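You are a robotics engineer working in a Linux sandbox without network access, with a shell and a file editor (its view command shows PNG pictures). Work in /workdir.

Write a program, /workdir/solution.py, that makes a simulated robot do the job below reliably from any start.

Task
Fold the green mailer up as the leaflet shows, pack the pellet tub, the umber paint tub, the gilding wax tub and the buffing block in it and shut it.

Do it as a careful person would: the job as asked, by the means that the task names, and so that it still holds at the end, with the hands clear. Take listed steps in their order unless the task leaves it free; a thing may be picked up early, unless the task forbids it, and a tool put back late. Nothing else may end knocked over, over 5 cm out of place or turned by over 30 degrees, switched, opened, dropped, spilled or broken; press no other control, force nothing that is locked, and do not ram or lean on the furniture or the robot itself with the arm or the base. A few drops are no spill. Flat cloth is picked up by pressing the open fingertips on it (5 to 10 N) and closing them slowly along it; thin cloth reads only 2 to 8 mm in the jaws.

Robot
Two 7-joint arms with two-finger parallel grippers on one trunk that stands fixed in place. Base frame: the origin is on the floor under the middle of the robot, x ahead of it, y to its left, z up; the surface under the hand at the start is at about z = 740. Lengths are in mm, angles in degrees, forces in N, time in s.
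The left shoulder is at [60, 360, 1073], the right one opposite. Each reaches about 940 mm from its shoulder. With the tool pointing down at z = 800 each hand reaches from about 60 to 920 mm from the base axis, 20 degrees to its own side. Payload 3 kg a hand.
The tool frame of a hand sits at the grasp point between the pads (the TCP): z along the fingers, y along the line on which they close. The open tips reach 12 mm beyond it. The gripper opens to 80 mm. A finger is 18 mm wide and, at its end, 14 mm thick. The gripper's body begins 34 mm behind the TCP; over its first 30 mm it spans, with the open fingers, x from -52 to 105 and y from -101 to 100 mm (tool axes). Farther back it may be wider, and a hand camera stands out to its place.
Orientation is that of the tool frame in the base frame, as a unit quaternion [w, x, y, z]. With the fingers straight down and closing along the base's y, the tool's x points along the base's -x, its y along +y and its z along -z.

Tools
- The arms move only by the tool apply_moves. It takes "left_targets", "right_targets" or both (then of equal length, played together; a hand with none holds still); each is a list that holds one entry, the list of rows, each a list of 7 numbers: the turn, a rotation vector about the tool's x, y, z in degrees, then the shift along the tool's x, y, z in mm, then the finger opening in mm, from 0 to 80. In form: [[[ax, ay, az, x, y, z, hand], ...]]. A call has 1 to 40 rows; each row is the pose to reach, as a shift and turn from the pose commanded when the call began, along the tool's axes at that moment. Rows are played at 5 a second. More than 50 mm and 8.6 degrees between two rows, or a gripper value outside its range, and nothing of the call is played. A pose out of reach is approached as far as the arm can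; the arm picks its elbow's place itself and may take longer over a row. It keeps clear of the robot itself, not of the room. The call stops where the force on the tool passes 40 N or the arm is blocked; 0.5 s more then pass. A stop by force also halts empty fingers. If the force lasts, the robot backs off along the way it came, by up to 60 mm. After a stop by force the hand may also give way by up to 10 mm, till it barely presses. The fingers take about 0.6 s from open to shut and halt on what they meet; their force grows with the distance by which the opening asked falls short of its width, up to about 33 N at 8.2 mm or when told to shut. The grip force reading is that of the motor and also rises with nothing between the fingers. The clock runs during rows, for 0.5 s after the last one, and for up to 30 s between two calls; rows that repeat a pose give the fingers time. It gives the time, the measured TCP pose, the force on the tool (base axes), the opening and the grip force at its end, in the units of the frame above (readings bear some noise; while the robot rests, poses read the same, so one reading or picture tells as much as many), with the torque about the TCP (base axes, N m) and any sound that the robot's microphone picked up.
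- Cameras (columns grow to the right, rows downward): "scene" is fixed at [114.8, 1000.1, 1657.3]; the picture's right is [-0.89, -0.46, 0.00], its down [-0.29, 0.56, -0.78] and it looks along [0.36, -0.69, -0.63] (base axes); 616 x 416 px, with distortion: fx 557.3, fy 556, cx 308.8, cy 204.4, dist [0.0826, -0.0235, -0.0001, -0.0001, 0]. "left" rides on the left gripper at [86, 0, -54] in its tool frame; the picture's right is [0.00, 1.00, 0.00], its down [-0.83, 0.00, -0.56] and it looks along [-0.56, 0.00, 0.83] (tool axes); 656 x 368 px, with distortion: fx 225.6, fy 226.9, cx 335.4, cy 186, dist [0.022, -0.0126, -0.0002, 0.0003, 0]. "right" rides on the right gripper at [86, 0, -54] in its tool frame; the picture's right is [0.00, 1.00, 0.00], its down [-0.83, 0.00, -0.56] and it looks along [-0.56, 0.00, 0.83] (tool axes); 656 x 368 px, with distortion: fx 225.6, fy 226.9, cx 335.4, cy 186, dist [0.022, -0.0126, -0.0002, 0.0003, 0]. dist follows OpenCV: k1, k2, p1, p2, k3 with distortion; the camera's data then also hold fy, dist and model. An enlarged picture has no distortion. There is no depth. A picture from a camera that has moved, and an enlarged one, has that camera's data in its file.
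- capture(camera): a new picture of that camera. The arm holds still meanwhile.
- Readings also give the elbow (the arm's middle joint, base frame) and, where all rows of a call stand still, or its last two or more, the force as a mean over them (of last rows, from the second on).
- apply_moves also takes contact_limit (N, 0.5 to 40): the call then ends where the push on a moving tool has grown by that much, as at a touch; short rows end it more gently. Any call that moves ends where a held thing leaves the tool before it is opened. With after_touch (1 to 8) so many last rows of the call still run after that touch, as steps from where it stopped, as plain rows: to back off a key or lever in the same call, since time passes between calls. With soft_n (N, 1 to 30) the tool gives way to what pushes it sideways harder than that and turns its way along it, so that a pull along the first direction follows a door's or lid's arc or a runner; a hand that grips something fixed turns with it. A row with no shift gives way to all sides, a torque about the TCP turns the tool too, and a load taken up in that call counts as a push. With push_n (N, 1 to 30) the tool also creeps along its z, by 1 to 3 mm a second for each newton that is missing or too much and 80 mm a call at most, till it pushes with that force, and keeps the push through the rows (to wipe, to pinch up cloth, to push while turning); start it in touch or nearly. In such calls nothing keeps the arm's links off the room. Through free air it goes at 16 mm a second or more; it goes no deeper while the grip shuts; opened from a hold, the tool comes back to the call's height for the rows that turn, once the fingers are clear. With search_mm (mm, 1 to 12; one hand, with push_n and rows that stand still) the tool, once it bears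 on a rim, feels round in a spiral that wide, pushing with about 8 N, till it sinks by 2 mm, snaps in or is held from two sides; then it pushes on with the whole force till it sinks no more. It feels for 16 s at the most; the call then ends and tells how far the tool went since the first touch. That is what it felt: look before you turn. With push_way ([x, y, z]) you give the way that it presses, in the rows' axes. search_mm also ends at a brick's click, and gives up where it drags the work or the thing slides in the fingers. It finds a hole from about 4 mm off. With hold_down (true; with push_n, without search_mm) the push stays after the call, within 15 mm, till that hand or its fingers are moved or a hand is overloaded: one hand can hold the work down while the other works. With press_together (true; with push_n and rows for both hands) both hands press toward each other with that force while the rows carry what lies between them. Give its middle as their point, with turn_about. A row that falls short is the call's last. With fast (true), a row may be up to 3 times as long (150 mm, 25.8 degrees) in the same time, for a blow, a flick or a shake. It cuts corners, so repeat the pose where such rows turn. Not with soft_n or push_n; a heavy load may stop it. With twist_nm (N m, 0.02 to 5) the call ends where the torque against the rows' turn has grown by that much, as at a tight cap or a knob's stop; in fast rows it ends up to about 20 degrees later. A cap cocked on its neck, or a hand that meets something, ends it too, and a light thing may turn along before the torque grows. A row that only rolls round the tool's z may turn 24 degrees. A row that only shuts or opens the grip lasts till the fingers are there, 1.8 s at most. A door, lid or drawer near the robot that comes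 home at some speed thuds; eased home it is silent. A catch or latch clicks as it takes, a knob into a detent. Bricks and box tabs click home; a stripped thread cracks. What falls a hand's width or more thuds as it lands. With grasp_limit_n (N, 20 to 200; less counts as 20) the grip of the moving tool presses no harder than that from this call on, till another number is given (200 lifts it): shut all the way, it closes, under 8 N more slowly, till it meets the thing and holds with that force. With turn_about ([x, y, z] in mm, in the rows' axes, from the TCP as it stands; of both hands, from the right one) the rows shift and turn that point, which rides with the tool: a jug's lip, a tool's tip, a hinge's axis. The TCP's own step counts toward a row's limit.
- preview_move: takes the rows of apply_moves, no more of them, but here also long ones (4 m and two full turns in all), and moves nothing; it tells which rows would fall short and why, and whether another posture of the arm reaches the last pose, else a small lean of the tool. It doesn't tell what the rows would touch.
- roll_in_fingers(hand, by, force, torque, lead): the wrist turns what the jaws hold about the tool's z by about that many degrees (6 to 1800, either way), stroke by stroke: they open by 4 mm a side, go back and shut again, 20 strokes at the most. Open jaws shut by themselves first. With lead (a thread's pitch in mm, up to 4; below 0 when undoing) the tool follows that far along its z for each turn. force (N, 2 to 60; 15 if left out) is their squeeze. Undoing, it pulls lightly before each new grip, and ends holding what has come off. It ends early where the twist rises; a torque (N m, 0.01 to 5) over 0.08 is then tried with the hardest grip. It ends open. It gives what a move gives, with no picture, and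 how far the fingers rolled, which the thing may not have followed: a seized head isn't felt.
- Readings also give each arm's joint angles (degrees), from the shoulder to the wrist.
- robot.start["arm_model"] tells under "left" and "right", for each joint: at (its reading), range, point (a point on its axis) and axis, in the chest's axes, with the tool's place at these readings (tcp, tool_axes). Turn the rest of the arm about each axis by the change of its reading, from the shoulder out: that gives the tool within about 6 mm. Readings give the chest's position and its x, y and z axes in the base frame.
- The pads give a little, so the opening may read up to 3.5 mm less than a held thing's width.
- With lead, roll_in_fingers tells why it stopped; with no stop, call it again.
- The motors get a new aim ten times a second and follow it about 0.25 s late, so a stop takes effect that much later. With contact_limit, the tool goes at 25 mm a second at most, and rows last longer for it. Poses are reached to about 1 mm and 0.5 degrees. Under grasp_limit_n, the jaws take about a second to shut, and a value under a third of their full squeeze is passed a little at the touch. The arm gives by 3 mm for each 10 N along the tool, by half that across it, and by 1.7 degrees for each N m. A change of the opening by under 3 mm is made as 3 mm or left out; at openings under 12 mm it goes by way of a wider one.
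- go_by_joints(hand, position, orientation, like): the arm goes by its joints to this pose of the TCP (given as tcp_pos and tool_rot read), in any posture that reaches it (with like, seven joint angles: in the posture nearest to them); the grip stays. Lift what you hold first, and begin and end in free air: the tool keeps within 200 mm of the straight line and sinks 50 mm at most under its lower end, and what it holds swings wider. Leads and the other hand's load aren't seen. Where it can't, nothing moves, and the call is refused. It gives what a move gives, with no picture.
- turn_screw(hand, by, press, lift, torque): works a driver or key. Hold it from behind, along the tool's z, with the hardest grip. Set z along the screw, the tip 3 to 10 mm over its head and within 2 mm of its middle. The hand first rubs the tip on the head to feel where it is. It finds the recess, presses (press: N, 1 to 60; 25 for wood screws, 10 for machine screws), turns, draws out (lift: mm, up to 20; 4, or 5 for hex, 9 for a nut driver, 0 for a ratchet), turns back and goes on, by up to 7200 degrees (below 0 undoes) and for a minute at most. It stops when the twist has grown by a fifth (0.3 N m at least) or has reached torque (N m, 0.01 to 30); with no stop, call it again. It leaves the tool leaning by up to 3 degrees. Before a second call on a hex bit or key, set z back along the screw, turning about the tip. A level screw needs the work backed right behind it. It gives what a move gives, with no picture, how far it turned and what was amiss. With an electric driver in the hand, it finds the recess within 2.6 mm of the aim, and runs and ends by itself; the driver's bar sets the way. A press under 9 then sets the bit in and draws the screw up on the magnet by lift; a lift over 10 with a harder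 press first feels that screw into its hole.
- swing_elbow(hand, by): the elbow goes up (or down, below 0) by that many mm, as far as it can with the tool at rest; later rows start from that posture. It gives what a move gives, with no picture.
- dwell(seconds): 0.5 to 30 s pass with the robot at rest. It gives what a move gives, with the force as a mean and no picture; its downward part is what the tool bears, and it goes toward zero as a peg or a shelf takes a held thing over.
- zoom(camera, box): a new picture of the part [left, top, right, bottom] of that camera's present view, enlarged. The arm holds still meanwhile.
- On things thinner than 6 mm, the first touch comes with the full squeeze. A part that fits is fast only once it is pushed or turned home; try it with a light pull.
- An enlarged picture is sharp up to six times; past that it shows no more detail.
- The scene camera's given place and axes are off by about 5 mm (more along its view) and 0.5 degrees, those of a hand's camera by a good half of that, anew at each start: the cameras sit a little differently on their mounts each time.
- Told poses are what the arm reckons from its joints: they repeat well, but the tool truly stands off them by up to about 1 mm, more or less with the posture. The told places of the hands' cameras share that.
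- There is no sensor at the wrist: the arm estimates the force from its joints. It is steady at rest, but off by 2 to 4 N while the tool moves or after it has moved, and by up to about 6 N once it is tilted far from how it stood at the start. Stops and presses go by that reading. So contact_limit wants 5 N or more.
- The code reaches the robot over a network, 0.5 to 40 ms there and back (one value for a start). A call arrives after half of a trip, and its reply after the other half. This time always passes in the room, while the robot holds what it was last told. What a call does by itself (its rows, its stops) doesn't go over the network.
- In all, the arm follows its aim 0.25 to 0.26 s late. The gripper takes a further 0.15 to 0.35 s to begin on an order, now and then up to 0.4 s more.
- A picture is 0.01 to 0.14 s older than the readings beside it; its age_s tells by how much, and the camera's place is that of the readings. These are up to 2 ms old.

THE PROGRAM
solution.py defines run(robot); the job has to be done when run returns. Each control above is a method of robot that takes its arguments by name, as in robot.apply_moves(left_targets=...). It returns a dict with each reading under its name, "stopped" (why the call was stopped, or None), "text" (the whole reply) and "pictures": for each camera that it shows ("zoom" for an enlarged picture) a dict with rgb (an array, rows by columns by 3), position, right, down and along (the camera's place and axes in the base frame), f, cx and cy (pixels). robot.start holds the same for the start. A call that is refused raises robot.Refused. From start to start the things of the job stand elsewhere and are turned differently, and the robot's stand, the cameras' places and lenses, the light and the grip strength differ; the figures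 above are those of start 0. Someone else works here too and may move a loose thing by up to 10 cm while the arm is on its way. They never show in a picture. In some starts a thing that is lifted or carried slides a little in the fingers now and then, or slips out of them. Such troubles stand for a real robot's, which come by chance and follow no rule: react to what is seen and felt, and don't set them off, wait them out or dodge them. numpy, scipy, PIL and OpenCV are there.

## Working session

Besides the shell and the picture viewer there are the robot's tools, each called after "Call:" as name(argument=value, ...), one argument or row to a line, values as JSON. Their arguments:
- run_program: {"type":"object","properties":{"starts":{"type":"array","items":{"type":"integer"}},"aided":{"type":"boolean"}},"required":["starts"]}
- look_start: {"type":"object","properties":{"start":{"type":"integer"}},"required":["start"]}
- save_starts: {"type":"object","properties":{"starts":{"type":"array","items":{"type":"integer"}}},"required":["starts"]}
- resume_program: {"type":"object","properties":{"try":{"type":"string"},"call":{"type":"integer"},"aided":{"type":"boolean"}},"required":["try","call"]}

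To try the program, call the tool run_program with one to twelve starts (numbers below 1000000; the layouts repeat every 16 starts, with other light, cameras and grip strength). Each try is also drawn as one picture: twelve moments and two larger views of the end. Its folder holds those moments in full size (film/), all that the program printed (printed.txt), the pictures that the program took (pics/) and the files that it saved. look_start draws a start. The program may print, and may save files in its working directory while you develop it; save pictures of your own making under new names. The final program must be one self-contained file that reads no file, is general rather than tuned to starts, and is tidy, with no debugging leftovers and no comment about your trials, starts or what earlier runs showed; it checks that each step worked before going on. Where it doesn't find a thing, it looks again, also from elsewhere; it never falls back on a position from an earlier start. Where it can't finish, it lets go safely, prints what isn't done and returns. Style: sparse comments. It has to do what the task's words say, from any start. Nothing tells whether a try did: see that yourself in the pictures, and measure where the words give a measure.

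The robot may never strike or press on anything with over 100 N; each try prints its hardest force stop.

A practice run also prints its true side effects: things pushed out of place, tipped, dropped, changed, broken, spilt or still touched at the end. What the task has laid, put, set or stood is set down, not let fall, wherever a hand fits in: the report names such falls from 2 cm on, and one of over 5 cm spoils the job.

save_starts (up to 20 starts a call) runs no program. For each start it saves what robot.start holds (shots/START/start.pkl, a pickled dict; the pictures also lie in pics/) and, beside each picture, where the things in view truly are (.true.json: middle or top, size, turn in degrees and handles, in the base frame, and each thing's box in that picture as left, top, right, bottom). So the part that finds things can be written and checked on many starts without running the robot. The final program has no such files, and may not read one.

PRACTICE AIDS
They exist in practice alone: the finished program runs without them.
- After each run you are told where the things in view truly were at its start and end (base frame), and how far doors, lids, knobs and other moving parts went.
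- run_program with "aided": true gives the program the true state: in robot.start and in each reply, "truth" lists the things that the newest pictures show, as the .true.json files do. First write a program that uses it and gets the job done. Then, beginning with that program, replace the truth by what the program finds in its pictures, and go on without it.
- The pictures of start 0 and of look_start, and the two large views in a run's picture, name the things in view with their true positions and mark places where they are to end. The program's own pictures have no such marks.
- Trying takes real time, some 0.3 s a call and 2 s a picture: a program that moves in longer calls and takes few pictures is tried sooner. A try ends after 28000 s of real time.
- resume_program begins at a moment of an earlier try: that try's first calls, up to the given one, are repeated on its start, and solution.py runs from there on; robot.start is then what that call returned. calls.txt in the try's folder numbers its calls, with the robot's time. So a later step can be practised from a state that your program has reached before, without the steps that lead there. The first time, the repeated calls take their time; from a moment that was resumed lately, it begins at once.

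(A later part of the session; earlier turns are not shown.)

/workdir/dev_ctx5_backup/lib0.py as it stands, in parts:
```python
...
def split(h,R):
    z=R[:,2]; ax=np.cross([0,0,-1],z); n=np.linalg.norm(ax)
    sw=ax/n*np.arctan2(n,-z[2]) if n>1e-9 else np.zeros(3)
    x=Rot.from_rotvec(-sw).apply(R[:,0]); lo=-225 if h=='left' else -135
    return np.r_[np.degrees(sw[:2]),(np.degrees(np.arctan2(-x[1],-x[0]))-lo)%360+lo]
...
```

View /workdir/board.png

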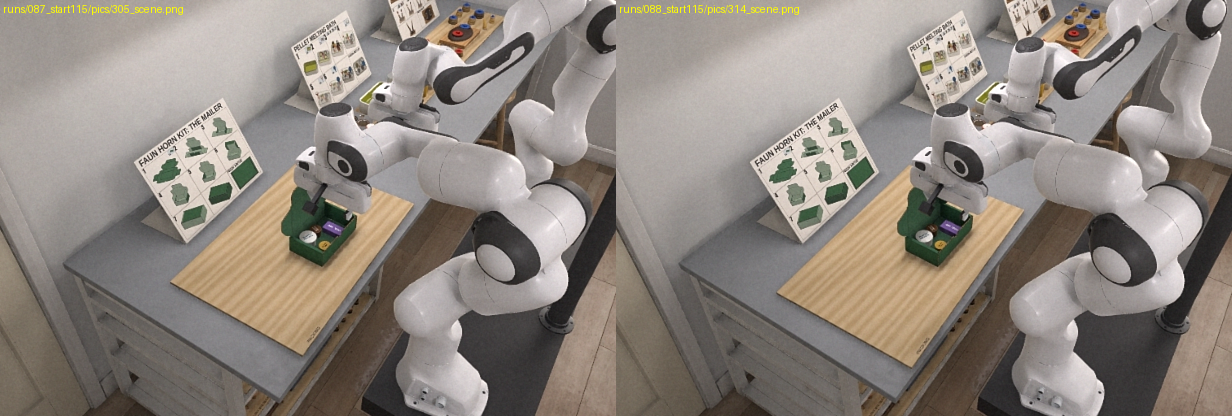

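```bash
cd /workdir && cat > solution.py <<'EOF'
def run(robot):
    s = robot.start
    print({k: v for k, v in s.items() if k.endswith(('pos', 'force', 'time_s', 'elbow', 'width'))})
    print(s.get('text', '')[:300])
    for camera in ('scene',):
        r = robot.capture(camera=camera)
        print(camera, [(t['name'], t.get('centre')) for t in r.get('truth', []) if t['name'] in ('packing board', 'green mailer')])
EOF
```

```text
(no output)
```

Call:
resume_program(
  try="085_start115",
  call=262,
  aided=true,
)

```text
start 115: the program ran to its end; ended at 517 s after 1 calls; force stops 0; side effects: kit box flap is still touched; kit box right dust is still touched; picture: runs/089_start115/film.png
truly, at the start (base frame, mm): green mailer middle [491.0, 137.0, 750.0], turned -89.0 degrees; pellet tub middle [607.0, 459.0, 764.0], turned -111.0 degrees; green mailer inside top [495.0, 137.0, 752.0], turned -89.0 degrees; umber paint tub middle [540.0, -255.0, 753.0], turned -24.0 degrees; gilding wax tub middle [592.0, -193.0, 760.0], turned -87.0 degrees; buffing block middle [513.0, -152.0, 760.0], turned 80.0 degrees; dial thermometer middle [638.0, -405.0, 801.0], turned -90.0 degrees; green mailer left back ear middle [575.0, 260.0, 750.0], turned to 0.0 degrees (shut 90.0, open 0.0); green mailer left outer wall middle [489.0, 265.0, 750.0], turned to 0.0 degrees (shut 90.0, open 0.0); green mailer left wall top middle [488.0, 297.0, 750.0], turned to -0.0 degrees (shut 90.0, open 0.0); green mailer back wall middle [579.0, 139.0, 750.0], turned to -0.0 degrees (shut 90.0, open 0.0); green mailer left inner wall middle [487.0, 329.0, 750.0], turned to -0.0 degrees (shut 90.0, open 0.0); packing board middle [583.0, 139.0, 744.0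], turned -89.0 degrees; green mailer left front ear middle [402.0, 256.0, 750.0], turned to -0.0 degrees (shut 90.0, open 0.0); green mailer left lid wing middle [665.0, 249.0, 750.0], turned to 0.0 degrees (shut 90.0, open 0.0); green mailer front wall middle [403.0, 135.0, 750.0], turned to 0.0 degrees (shut 90.0, open 0.0)
truly, at the end (base frame, mm): green mailer middle [524.0, 101.0, 750.0], turned -91.0 degrees; pellet tub middle [555.0, 144.0, 767.0], turned -111.0 degrees; green mailer inside top [528.0, 101.0, 752.0], turned -91.0 degrees; umber paint tub middle [556.0, 98.0, 765.0], turned -22.0 degrees; gilding wax tub middle [494.0, 139.0, 763.0], turned -87.0 degrees; buffing block middle [509.0, 59.0, 763.0], turned -1.0 degrees; green mailer tuck flap middle [583.0, 99.0, 949.0], turned to -0.5 degrees (shut 90.0, open 0.0); green mailer right lid wing middle [580.0, -9.0, 867.0], turned to 2.0 degrees (shut 90.0, open 0.0); green mailer left lid wing middle [584.0, 208.0, 867.0], turned to 1.0 degrees (shut 90.0, open 0.0); green mailer lid middle [583.0, 99.0, 866.0], turned to 0.5 degrees (shut 90.0, open 0.0); green mailer right wall top middle [522.0, 5.0, 809.0], turned to 81.2 degrees (shut 90.0, open 0.0); green mailer right outer wall middle [522.0, 2.0, 780.0], turned to 89.6 degrees (shut 90.0, open 0.0); green mailer left wall top middle [526.0, 196.0, 809.0], turned to 80.5 degrees (shut 90.0, open 0.0); green mailer right inner wall middle [522.0, 9.0, 781.0], turned to 98.0 degrees (shut 90.0, open 0.0); green mailer back wall middle [583.0, 99.0, 780.0], turned to 89.8 degrees (shut 90.0, open 0.0); green mailer left back ear middle [559.0, 195.0, 778.0], turned to 89.5 degrees (shut 90.0, open 0.0)
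truly, parts that move: green mailer left back ear turns from 90 (shut) to 0 (open) degrees: 0 at the start, 0 to 89.5 on the way, 89.5 at the end; green mailer left outer wall turns from 90 (shut) to 0 (open) degrees: 0 at the start, 0 to 89.6 on the way, 89.6 at the end; green mailer left wall top turns from 90 (shut) to 0 (open) degrees: -0 at the start, -0 to 80.5 on the way, 80.5 at the end; green mailer back wall turns from 90 (shut) to 0 (open) degrees: -0 at the start, -0 to 89.8 on the way, 89.8 at the end; green mailer left inner wall turns from 90 (shut) to 0 (open) degrees: -0 at the start, -0 to 98.7 on the way, 98.7 at the end; green mailer left front ear turns from 90 (shut) to 0 (open) degrees: -0 at the start, -0 to -0 on the way, -0 at the end; green mailer left lid wing turns from 90 (shut) to 0 (open) degrees: 0 at the start, 0 to 1 on the way, 1 at the end; green mailer front wall turns from 90 (shut) to 0 (open) degrees: 0 at the start, 0 to 0 on the way, 0 at the end
{'time_s': 517.4, 'left_tcp_pos': [583.4, 153.1, 961.2], 'left_contact_force': [-0.2, -2.0, 0.9], 'left_grip_width': 2.9, 'left_grip_force': 24.9, 'left_elbow': [182.0, 312.0, 1371.8], 'right_tcp_pos': [632.3, -58.6, 890.9], 'right_contact_force': [0.4, 0.4, 1.1], 'right_grip_width': 79.8, 'right_grip_force': 0.1, 'right_elbow': [228.2, -227.3, 1319.9]}
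time_s: 517.4
left_tcp_pos: [583.4, 153.1, 961.2]
left_tool_rot: [0.121, 0.703, 0.69, -0.126]
left_contact_force: [-0.2, -2.0, 0.9]
left_torque: [0.25, -0.04, -0.16]
left_grip_width: 2.9
left_grip_force: 24.9
left_joint angles: [28.5, 9.1, -10.9, 126.1, 31.3, 43.6, -95.9]
left_elbow: [182.0, 312.0, 
scene [('green mailer', [524.0, 100.0, 751.0])]
```

Call:
resume_program(
  try="085_start115",
  call=264,
  aided=true,
)

```text
start 115: the program ran to its end; ended at 528 s after 1 calls; force stops 0; side effects: kit box flap is still touched; kit box right dust is still touched; picture: runs/090_start115/film.png
truly, at the start (base frame, mm): green mailer middle [491.0, 137.0, 750.0], turned -89.0 degrees; pellet tub middle [607.0, 459.0, 764.0], turned -111.0 degrees; green mailer inside top [495.0, 137.0, 752.0], turned -89.0 degrees; umber paint tub middle [540.0, -255.0, 753.0], turned -24.0 degrees; gilding wax tub middle [592.0, -193.0, 760.0], turned -87.0 degrees; buffing block middle [513.0, -152.0, 760.0], turned 80.0 degrees; dial thermometer middle [638.0, -405.0, 801.0], turned -90.0 degrees; green mailer left back ear middle [575.0, 260.0, 750.0], turned to 0.0 degrees (shut 90.0, open 0.0); green mailer left outer wall middle [489.0, 265.0, 750.0], turned to 0.0 degrees (shut 90.0, open 0.0); green mailer left wall top middle [488.0, 297.0, 750.0], turned to -0.0 degrees (shut 90.0, open 0.0); green mailer back wall middle [579.0, 139.0, 750.0], turned to -0.0 degrees (shut 90.0, open 0.0); green mailer left inner wall middle [487.0, 329.0, 750.0], turned to -0.0 degrees (shut 90.0, open 0.0); packing board middle [583.0, 139.0, 744.0], turned -89.0 degrees; green mailer left front ear middle [402.0, 256.0, 750.0], turned to -0.0 degrees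 (shut 90.0, open 0.0); green mailer left lid wing middle [665.0, 249.0, 750.0], turned to 0.0 degrees (shut 90.0, open 0.0); green mailer front wall middle [403.0, 135.0, 750.0], turned to 0.0 degrees (shut 90.0, open 0.0)
truly, at the end (base frame, mm): green mailer middle [523.0, 101.0, 751.0], turned -91.0 degrees; pellet tub middle [554.0, 144.0, 767.0], turned -111.0 degrees; green mailer inside top [527.0, 101.0, 752.0], turned -91.0 degrees; umber paint tub middle [555.0, 99.0, 765.0], turned -22.0 degrees; gilding wax tub middle [493.0, 139.0, 763.0], turned -87.0 degrees; buffing block middle [509.0, 59.0, 763.0], turned 0.0 degrees; green mailer right lid wing middle [575.0, 34.0, 867.0], turned to 161.5 degrees (shut 90.0, open 0.0); green mailer tuck flap middle [583.0, 100.0, 949.0], turned to 0.4 degrees (shut 90.0, open 0.0); green mailer right wall top middle [522.0, 6.0, 809.0], turned to 81.2 degrees (shut 90.0, open 0.0); green mailer lid middle [583.0, 100.0, 866.0], turned to -0.4 degrees (shut 90.0, open 0.0); green mailer left lid wing middle [584.0, 209.0, 867.0], turned to 1.0 degrees (shut 90.0, open 0.0); green mailer right inner wall middle [522.0, 10.0, 781.0], turned to 98.0 degrees (shut 90.0, open 0.0); green mailer right outer wall middle [522.0, 3.0, 780.0], turned to 89.6 degrees (shut 90.0, open 0.0); green mailer back wall middle [582.0, 100.0, 780.0], turned to 89.9 degrees (shut 90.0, open 0.0); green mailer left wall top middle [525.0, 196.0, 809.0], turned to 80.5 degrees (shut 90.0, open 0.0); green mailer front wall middle [464.0, 102.0, 779.0], turned to 90.0 degrees (shut 90.0, open 0.0)
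truly, parts that move: green mailer left back ear turns from 90 (shut) to 0 (open) degrees: 0 at the start, 0 to 0 on the way, 0 at the end; green mailer left outer wall turns from 90 (shut) to 0 (open) degrees: 0 at the start, 0 to 89.6 on the way, 89.6 at the end; green mailer left wall top turns from 90 (shut) to 0 (open) degrees: -0 at the start, -0 to 80.5 on the way, 80.5 at the end; green mailer back wall turns from 90 (shut) to 0 (open) degrees: -0 at the start, -0 to 89.9 on the way, 89.9 at the end; green mailer left inner wall turns from 90 (shut) to 0 (open) degrees: -0 at the start, -0 to 98.7 on the way, 98.7 at the end; green mailer left front ear turns from 90 (shut) to 0 (open) degrees: -0 at the start, -0 to -0 on the way, -0 at the end; green mailer left lid wing turns from 90 (shut) to 0 (open) degrees: 0 at the start, 0 to 1 on the way, 1 at the end; green mailer front wall turns from 90 (shut) to 0 (open) degrees: 0 at the start, 0 to 90 on the way, 90 at the end
{'time_s': 527.9, 'left_tcp_pos': [583.9, 153.9, 961.5], 'left_contact_force': [1.0, -0.7, 0.7], 'left_mean force': [1.04, -0.62, 0.79], 'left_grip_width': 2.9, 'left_grip_force': 24.5, 'left_elbow': [182.0, 311.9, 1372.0], 'right_tcp_pos': [555.3, -2.1, 891.2], 'right_contact_force': [-1.5, 0.9, -0.3], 'right_mean force': [-1.59, 1.05, -0.24], 'right_grip_width': 79.8, 'right_grip_force': 0.2, 'right_elbow': [154.9, -173.1, 1323.0]}
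time_s: 527.9
left_tcp_pos: [583.9, 153.9, 961.5]
left_tool_rot: [0.122, 0.701, 0.691, -0.126]
left_contact_force: [1.0, -0.7, 0.7]
left_mean force: [1.04, -0.62, 0.79]
left_torque: [0.16, -0.04, -0.08]
left_grip_width: 2.9
left_grip_force: 24.5
left_joint angles: [28.4, 9.1, -10.9, 126.0, 31.4, 43.
scene [('green mailer', [523.0, 101.0, 751.0])]
```

```bash
cd /workdir && python3 - <<'EOF'
import glob, os
from PIL import Image, ImageDraw
a = sorted(glob.glob('runs/089_start115/pics/*scene.png'))[-1]
b = sorted(glob.glob('runs/090_start115/pics/*scene.png'))[-1]
s = Image.new('RGB', (1232, 416))
for k, f in enumerate((a, b)):
    im = Image.open(f).convert('RGB'); ImageDraw.Draw(im).text((3, 3), f, fill='yellow'); s.paste(im, (616 * k, 0))
s.save('board.png')
EOF
```

```text
(no output)
```

View /workdir/board.png

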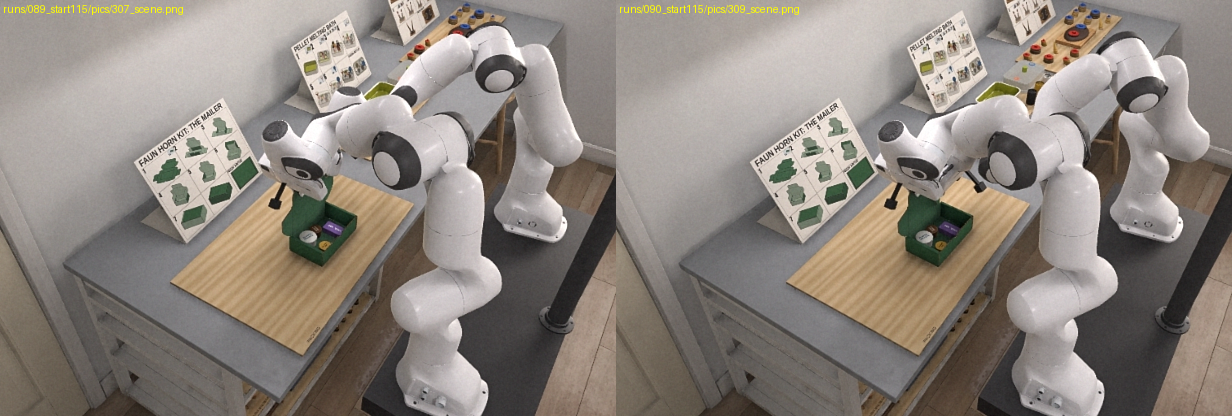

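Call:
resume_program(
  try="085_start115",
  call=266,
  aided=true,
)

```text
start 115: the program ran to its end; ended at 532 s after 1 calls; force stops 0; side effects: none; picture: runs/091_start115/film.png
truly, at the start (base frame, mm): green mailer middle [491.0, 137.0, 750.0], turned -89.0 degrees; pellet tub middle [607.0, 459.0, 764.0], turned -111.0 degrees; green mailer inside top [495.0, 137.0, 752.0], turned -89.0 degrees; umber paint tub middle [540.0, -255.0, 753.0], turned -24.0 degrees; gilding wax tub middle [592.0, -193.0, 760.0], turned -87.0 degrees; buffing block middle [513.0, -152.0, 760.0], turned 80.0 degrees; dial thermometer middle [638.0, -405.0, 801.0], turned -90.0 degrees; green mailer left back ear middle [575.0, 260.0, 750.0], turned to 0.0 degrees (shut 90.0, open 0.0); green mailer left outer wall middle [489.0, 265.0, 750.0], turned to 0.0 degrees (shut 90.0, open 0.0); green mailer left wall top middle [488.0, 297.0, 750.0], turned to -0.0 degrees (shut 90.0, open 0.0); green mailer back wall middle [579.0, 139.0, 750.0], turned to -0.0 degrees (shut 90.0, open 0.0); green mailer left inner wall middle [487.0, 329.0, 750.0], turned to -0.0 degrees (shut 90.0, open 0.0); packing board middle [583.0, 139.0, 744.0], turned -89.0 degrees; green mailer left front ear middle [402.0, 256.0, 750.0], turned to -0.0 degrees (shut 90.0, open 0.0); green mailer left lid wing middle [665.0, 249.0, 750.0], turned to 0.0 degrees (shut 90.0, open 0.0); green mailer front wall middle [403.0, 135.0, 750.0], turned to 0.0 degrees (shut 90.0, open 0.0)
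truly, at the end (base frame, mm): green mailer middle [525.0, 101.0, 750.0], turned -91.0 degrees; pellet tub middle [556.0, 142.0, 767.0], turned -112.0 degrees; green mailer inside top [529.0, 101.0, 752.0], turned -91.0 degrees; umber paint tub middle [558.0, 95.0, 765.0], turned -23.0 degrees; gilding wax tub middle [496.0, 138.0, 763.0], turned -87.0 degrees; buffing block middle [508.0, 53.0, 763.0], turned -2.0 degrees; green mailer tuck flap middle [584.0, 100.0, 949.0], turned to -0.2 degrees (shut 90.0, open 0.0); green mailer lid middle [584.0, 100.0, 866.0], turned to -0.2 degrees (shut 90.0, open 0.0); green mailer left lid wing middle [585.0, 209.0, 867.0], turned to 1.0 degrees (shut 90.0, open 0.0); green mailer right lid wing middle [561.0, 16.0, 867.0], turned to 95.1 degrees (shut 90.0, open 0.0); green mailer right wall top middle [523.0, 6.0, 809.0], turned to 81.2 degrees (shut 90.0, open 0.0); green mailer left wall top middle [526.0, 197.0, 809.0], turned to 80.5 degrees (shut 90.0, open 0.0); green mailer right outer wall middle [523.0, 3.0, 780.0], turned to 89.6 degrees (shut 90.0, open 0.0); green mailer right inner wall middle [523.0, 10.0, 781.0], turned to 98.0 degrees (shut 90.0, open 0.0); green mailer back wall middle [584.0, 100.0, 780.0], turned to 89.9 degrees (shut 90.0, open 0.0); green mailer left back ear middle [559.0, 196.0, 778.0], turned to 89.5 degrees (shut 90.0, open 0.0)
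truly, parts that move: green mailer left back ear turns from 90 (shut) to 0 (open) degrees: 0 at the start, 0 to 89.5 on the way, 89.5 at the end; green mailer left outer wall turns from 90 (shut) to 0 (open) degrees: 0 at the start, 0 to 89.6 on the way, 89.6 at the end; green mailer left wall top turns from 90 (shut) to 0 (open) degrees: -0 at the start, -0 to 80.5 on the way, 80.5 at the end; green mailer back wall turns from 90 (shut) to 0 (open) degrees: -0 at the start, -0 to 90 on the way, 89.9 at the end; green mailer left inner wall turns from 90 (shut) to 0 (open) degrees: -0 at the start, -0 to 98.7 on the way, 98.7 at the end; green mailer left front ear turns from 90 (shut) to 0 (open) degrees: -0 at the start, -0 to -0 on the way, -0 at the end; green mailer left lid wing turns from 90 (shut) to 0 (open) degrees: 0 at the start, 0 to 1 on the way, 1 at the end; green mailer front wall turns from 90 (shut) to 0 (open) degrees: 0 at the start, 0 to 90 on the way, 90 at the end
{'time_s': 531.7, 'left_tcp_pos': [583.8, 153.6, 961.4], 'left_contact_force': [0.7, -1.4, -0.2], 'left_mean force': [0.57, -1.46, -0.36], 'left_grip_width': 50.2, 'left_grip_force': 0.1, 'left_elbow': [182.0, 311.9, 1372.0], 'right_tcp_pos': [530.4, -104.0, 911.2], 'right_contact_force': [0.2, 0.6, -0.7], 'right_mean force': [0.14, 0.48, -0.62], 'right_grip_width': 80.0, 'right_grip_force': 0.2, 'right_elbow': [145.9, -253.1, 1369.0]}
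time_s: 531.7
left_tcp_pos: [583.8, 153.6, 961.4]
left_tool_rot: [0.121, 0.702, 0.691, -0.126]
left_contact_force: [0.7, -1.4, -0.2]
left_mean force: [0.57, -1.46, -0.36]
left_torque: [0.31, 0.04, -0.18]
left_grip_width: 50.2
left_grip_force: 0.1
left_joint angles: [28.4, 9.1, -10.8, 126.0, 31.4, 43
scene [('green mailer', [525.0, 101.0, 750.0])]
```

Call:
resume_program(
  try="085_start115",
  call=265,
  aided=true,
)

```text
start 115: the program ran to its end; ended at 530 s after 1 calls; force stops 0; side effects: kit box flap is still touched; picture: runs/092_start115/film.png
truly, at the start (base frame, mm): green mailer middle [491.0, 137.0, 750.0], turned -89.0 degrees; pellet tub middle [607.0, 459.0, 764.0], turned -111.0 degrees; green mailer inside top [495.0, 137.0, 752.0], turned -89.0 degrees; umber paint tub middle [540.0, -255.0, 753.0], turned -24.0 degrees; gilding wax tub middle [592.0, -193.0, 760.0], turned -87.0 degrees; buffing block middle [513.0, -152.0, 760.0], turned 80.0 degrees; dial thermometer middle [638.0, -405.0, 801.0], turned -90.0 degrees; green mailer left back ear middle [575.0, 260.0, 750.0], turned to 0.0 degrees (shut 90.0, open 0.0); green mailer left outer wall middle [489.0, 265.0, 750.0], turned to 0.0 degrees (shut 90.0, open 0.0); green mailer left wall top middle [488.0, 297.0, 750.0], turned to -0.0 degrees (shut 90.0, open 0.0); green mailer back wall middle [579.0, 139.0, 750.0], turned to -0.0 degrees (shut 90.0, open 0.0); green mailer left inner wall middle [487.0, 329.0, 750.0], turned to -0.0 degrees (shut 90.0, open 0.0); packing board middle [583.0, 139.0, 744.0], turned -89.0 degrees; green mailer left front ear middle [402.0, 256.0, 750.0], turned to -0.0 degrees (shut 90.0, open 0.0); green mailer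 left lid wing middle [665.0, 249.0, 750.0], turned to 0.0 degrees (shut 90.0, open 0.0); green mailer front wall middle [403.0, 135.0, 750.0], turned to 0.0 degrees (shut 90.0, open 0.0)
truly, at the end (base frame, mm): green mailer middle [524.0, 101.0, 751.0], turned -91.0 degrees; pellet tub middle [556.0, 142.0, 768.0], turned -112.0 degrees; green mailer inside top [528.0, 101.0, 753.0], turned -91.0 degrees; umber paint tub middle [557.0, 95.0, 766.0], turned -23.0 degrees; gilding wax tub middle [496.0, 138.0, 763.0], turned -87.0 degrees; buffing block middle [508.0, 53.0, 764.0], turned -2.0 degrees; green mailer tuck flap middle [583.0, 100.0, 950.0], turned to -0.2 degrees (shut 90.0, open 0.0); green mailer lid middle [583.0, 100.0, 867.0], turned to -0.6 degrees (shut 90.0, open 0.0); green mailer left lid wing middle [584.0, 209.0, 869.0], turned to 1.0 degrees (shut 90.0, open 0.0); green mailer right lid wing middle [560.0, 16.0, 868.0], turned to 95.1 degrees (shut 90.0, open 0.0); green mailer right wall top middle [522.0, 6.0, 810.0], turned to 81.2 degrees (shut 90.0, open 0.0); green mailer left wall top middle [525.0, 197.0, 810.0], turned to 80.5 degrees (shut 90.0, open 0.0); green mailer right outer wall middle [523.0, 3.0, 780.0], turned to 89.6 degrees (shut 90.0, open 0.0); green mailer right inner wall middle [523.0, 10.0, 782.0], turned to 98.0 degrees (shut 90.0, open 0.0); green mailer back wall middle [583.0, 100.0, 781.0], turned to 90.0 degrees (shut 90.0, open 0.0); green mailer left back ear middle [559.0, 196.0, 779.0], turned to 89.5 degrees (shut 90.0, open 0.0)
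truly, parts that move: green mailer left back ear turns from 90 (shut) to 0 (open) degrees: 0 at the start, 0 to 89.5 on the way, 89.5 at the end; green mailer left outer wall turns from 90 (shut) to 0 (open) degrees: 0 at the start, 0 to 89.6 on the way, 89.6 at the end; green mailer left wall top turns from 90 (shut) to 0 (open) degrees: -0 at the start, -0 to 80.5 on the way, 80.5 at the end; green mailer back wall turns from 90 (shut) to 0 (open) degrees: -0 at the start, -0 to 90 on the way, 90 at the end; green mailer left inner wall turns from 90 (shut) to 0 (open) degrees: -0 at the start, -0 to 98.7 on the way, 98.7 at the end; green mailer left front ear turns from 90 (shut) to 0 (open) degrees: -0 at the start, -0 to -0 on the way, -0 at the end; green mailer left lid wing turns from 90 (shut) to 0 (open) degrees: 0 at the start, 0 to 1 on the way, 1 at the end; green mailer front wall turns from 90 (shut) to 0 (open) degrees: 0 at the start, 0 to 90 on the way, 90 at the end
{'time_s': 529.6, 'left_tcp_pos': [583.7, 153.8, 961.0], 'left_contact_force': [0.3, -1.3, 0.3], 'left_grip_width': 2.9, 'left_grip_force': 24.9, 'left_elbow': [182.0, 312.0, 1371.8], 'right_tcp_pos': [530.2, -103.6, 911.1], 'right_contact_force': [0.2, 0.1, -0.2], 'right_grip_width': 80.0, 'right_grip_force': 0.1, 'right_elbow': [146.2, -253.3, 1368.9]}
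time_s: 529.6
left_tcp_pos: [583.7, 153.8, 961.0]
left_tool_rot: [0.122, 0.702, 0.69, -0.126]
left_contact_force: [0.3, -1.3, 0.3]
left_torque: [0.26, -0.16, -0.18]
left_grip_width: 2.9
left_grip_force: 24.9
left_joint angles: [28.4, 9.2, -10.9, 126.0, 31.4, 43.5, -95.9]
left_elbow: [182.0, 312.0, 1
scene [('green mailer', [524.0, 101.0, 751.0])]
```

```bash
cd /workdir && python3 - <<'EOF'
import glob, os
from PIL import Image, ImageDraw
a = sorted(glob.glob('runs/092_start115/pics/*scene.png'))[-1]
b = sorted(glob.glob('runs/091_start115/pics/*scene.png'))[-1]
s = Image.new('RGB', (1232, 416))
for k, f in enumerate((a, b)):
    im = Image.open(f).convert('RGB'); ImageDraw.Draw(im).text((3, 3), f, fill='yellow'); s.paste(im, (616 * k, 0))
s.save('board.png')
EOF
```

```text
(no output)
```

View /workdir/board.png

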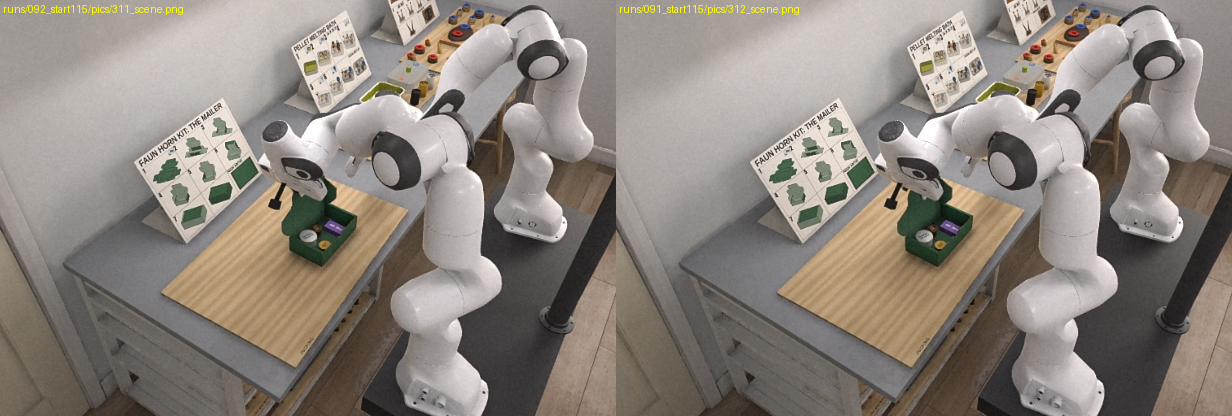

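```bash
cd /workdir && cp solution_final.py solution.py && md5sum solution.py runs/084_start102/solution.py runs/085_start77773/solution.py && python3 -c "import solution; print(solution.run)" && grep -n "open(\|truth\|pickle\|imwrite\|\.save(" solution.py; python3 - <<'EOF'
import glob
from PIL import Image, ImageDraw
dirs = sorted(glob.glob('runs/085_start*'), key=lambda d: int(d.split('start')[1]))
W, H = 340, 230
s = Image.new('RGB', (4*W, 3*H))
for k, d in enumerate(dirs):
    im = Image.open(sorted(glob.glob(d + '/film/*.png'))[-1]).convert('RGB').resize((W, H), Image.LANCZOS)
    ImageDraw.Draw(im).text((4, 4), d.split('_')[1], fill='yellow')
    s.paste(im, (k % 4 * W, k // 4 * H))
s.save('sheet_085_film.png')
EOF
```

```text
78e51d290af213973f69837582d37e60  solution.py
78e51d290af213973f69837582d37e60  runs/084_start102/solution.py
78e51d290af213973f69837582d37e60  runs/085_start77773/solution.py
<function run at 0x7feb997382c0>
```

View /workdir/sheet_085_film.png

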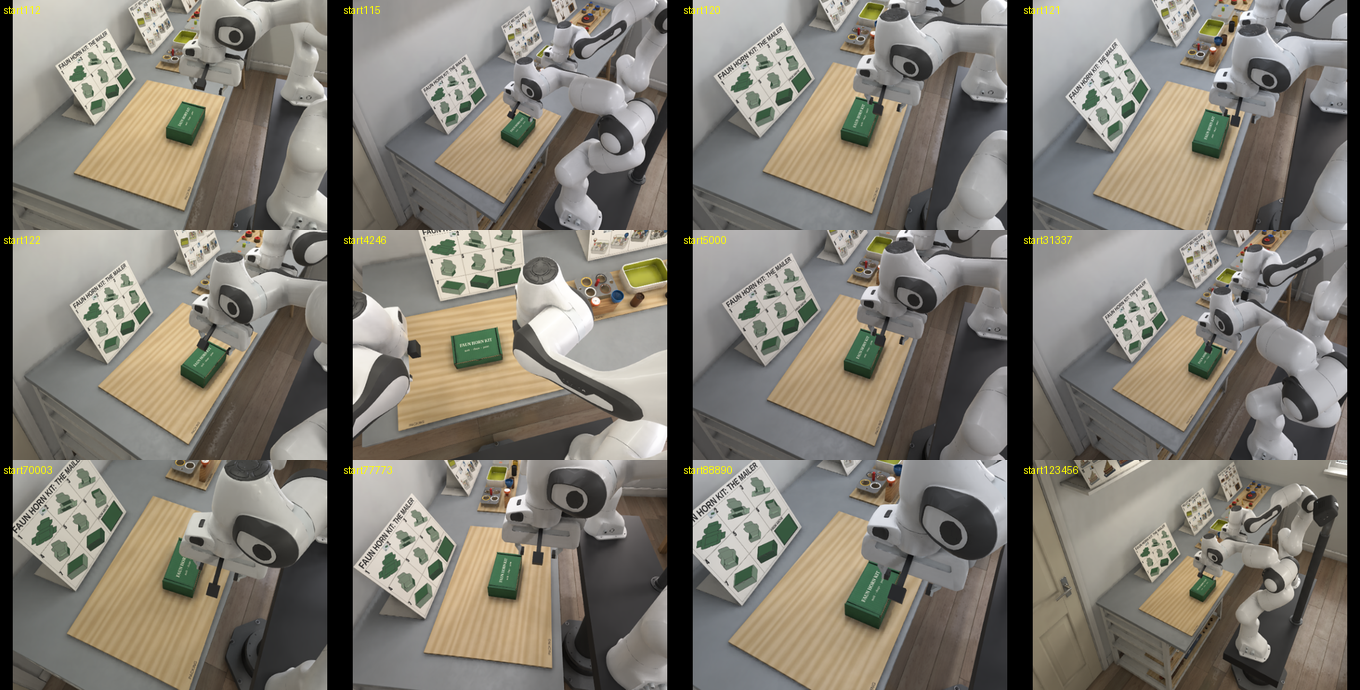

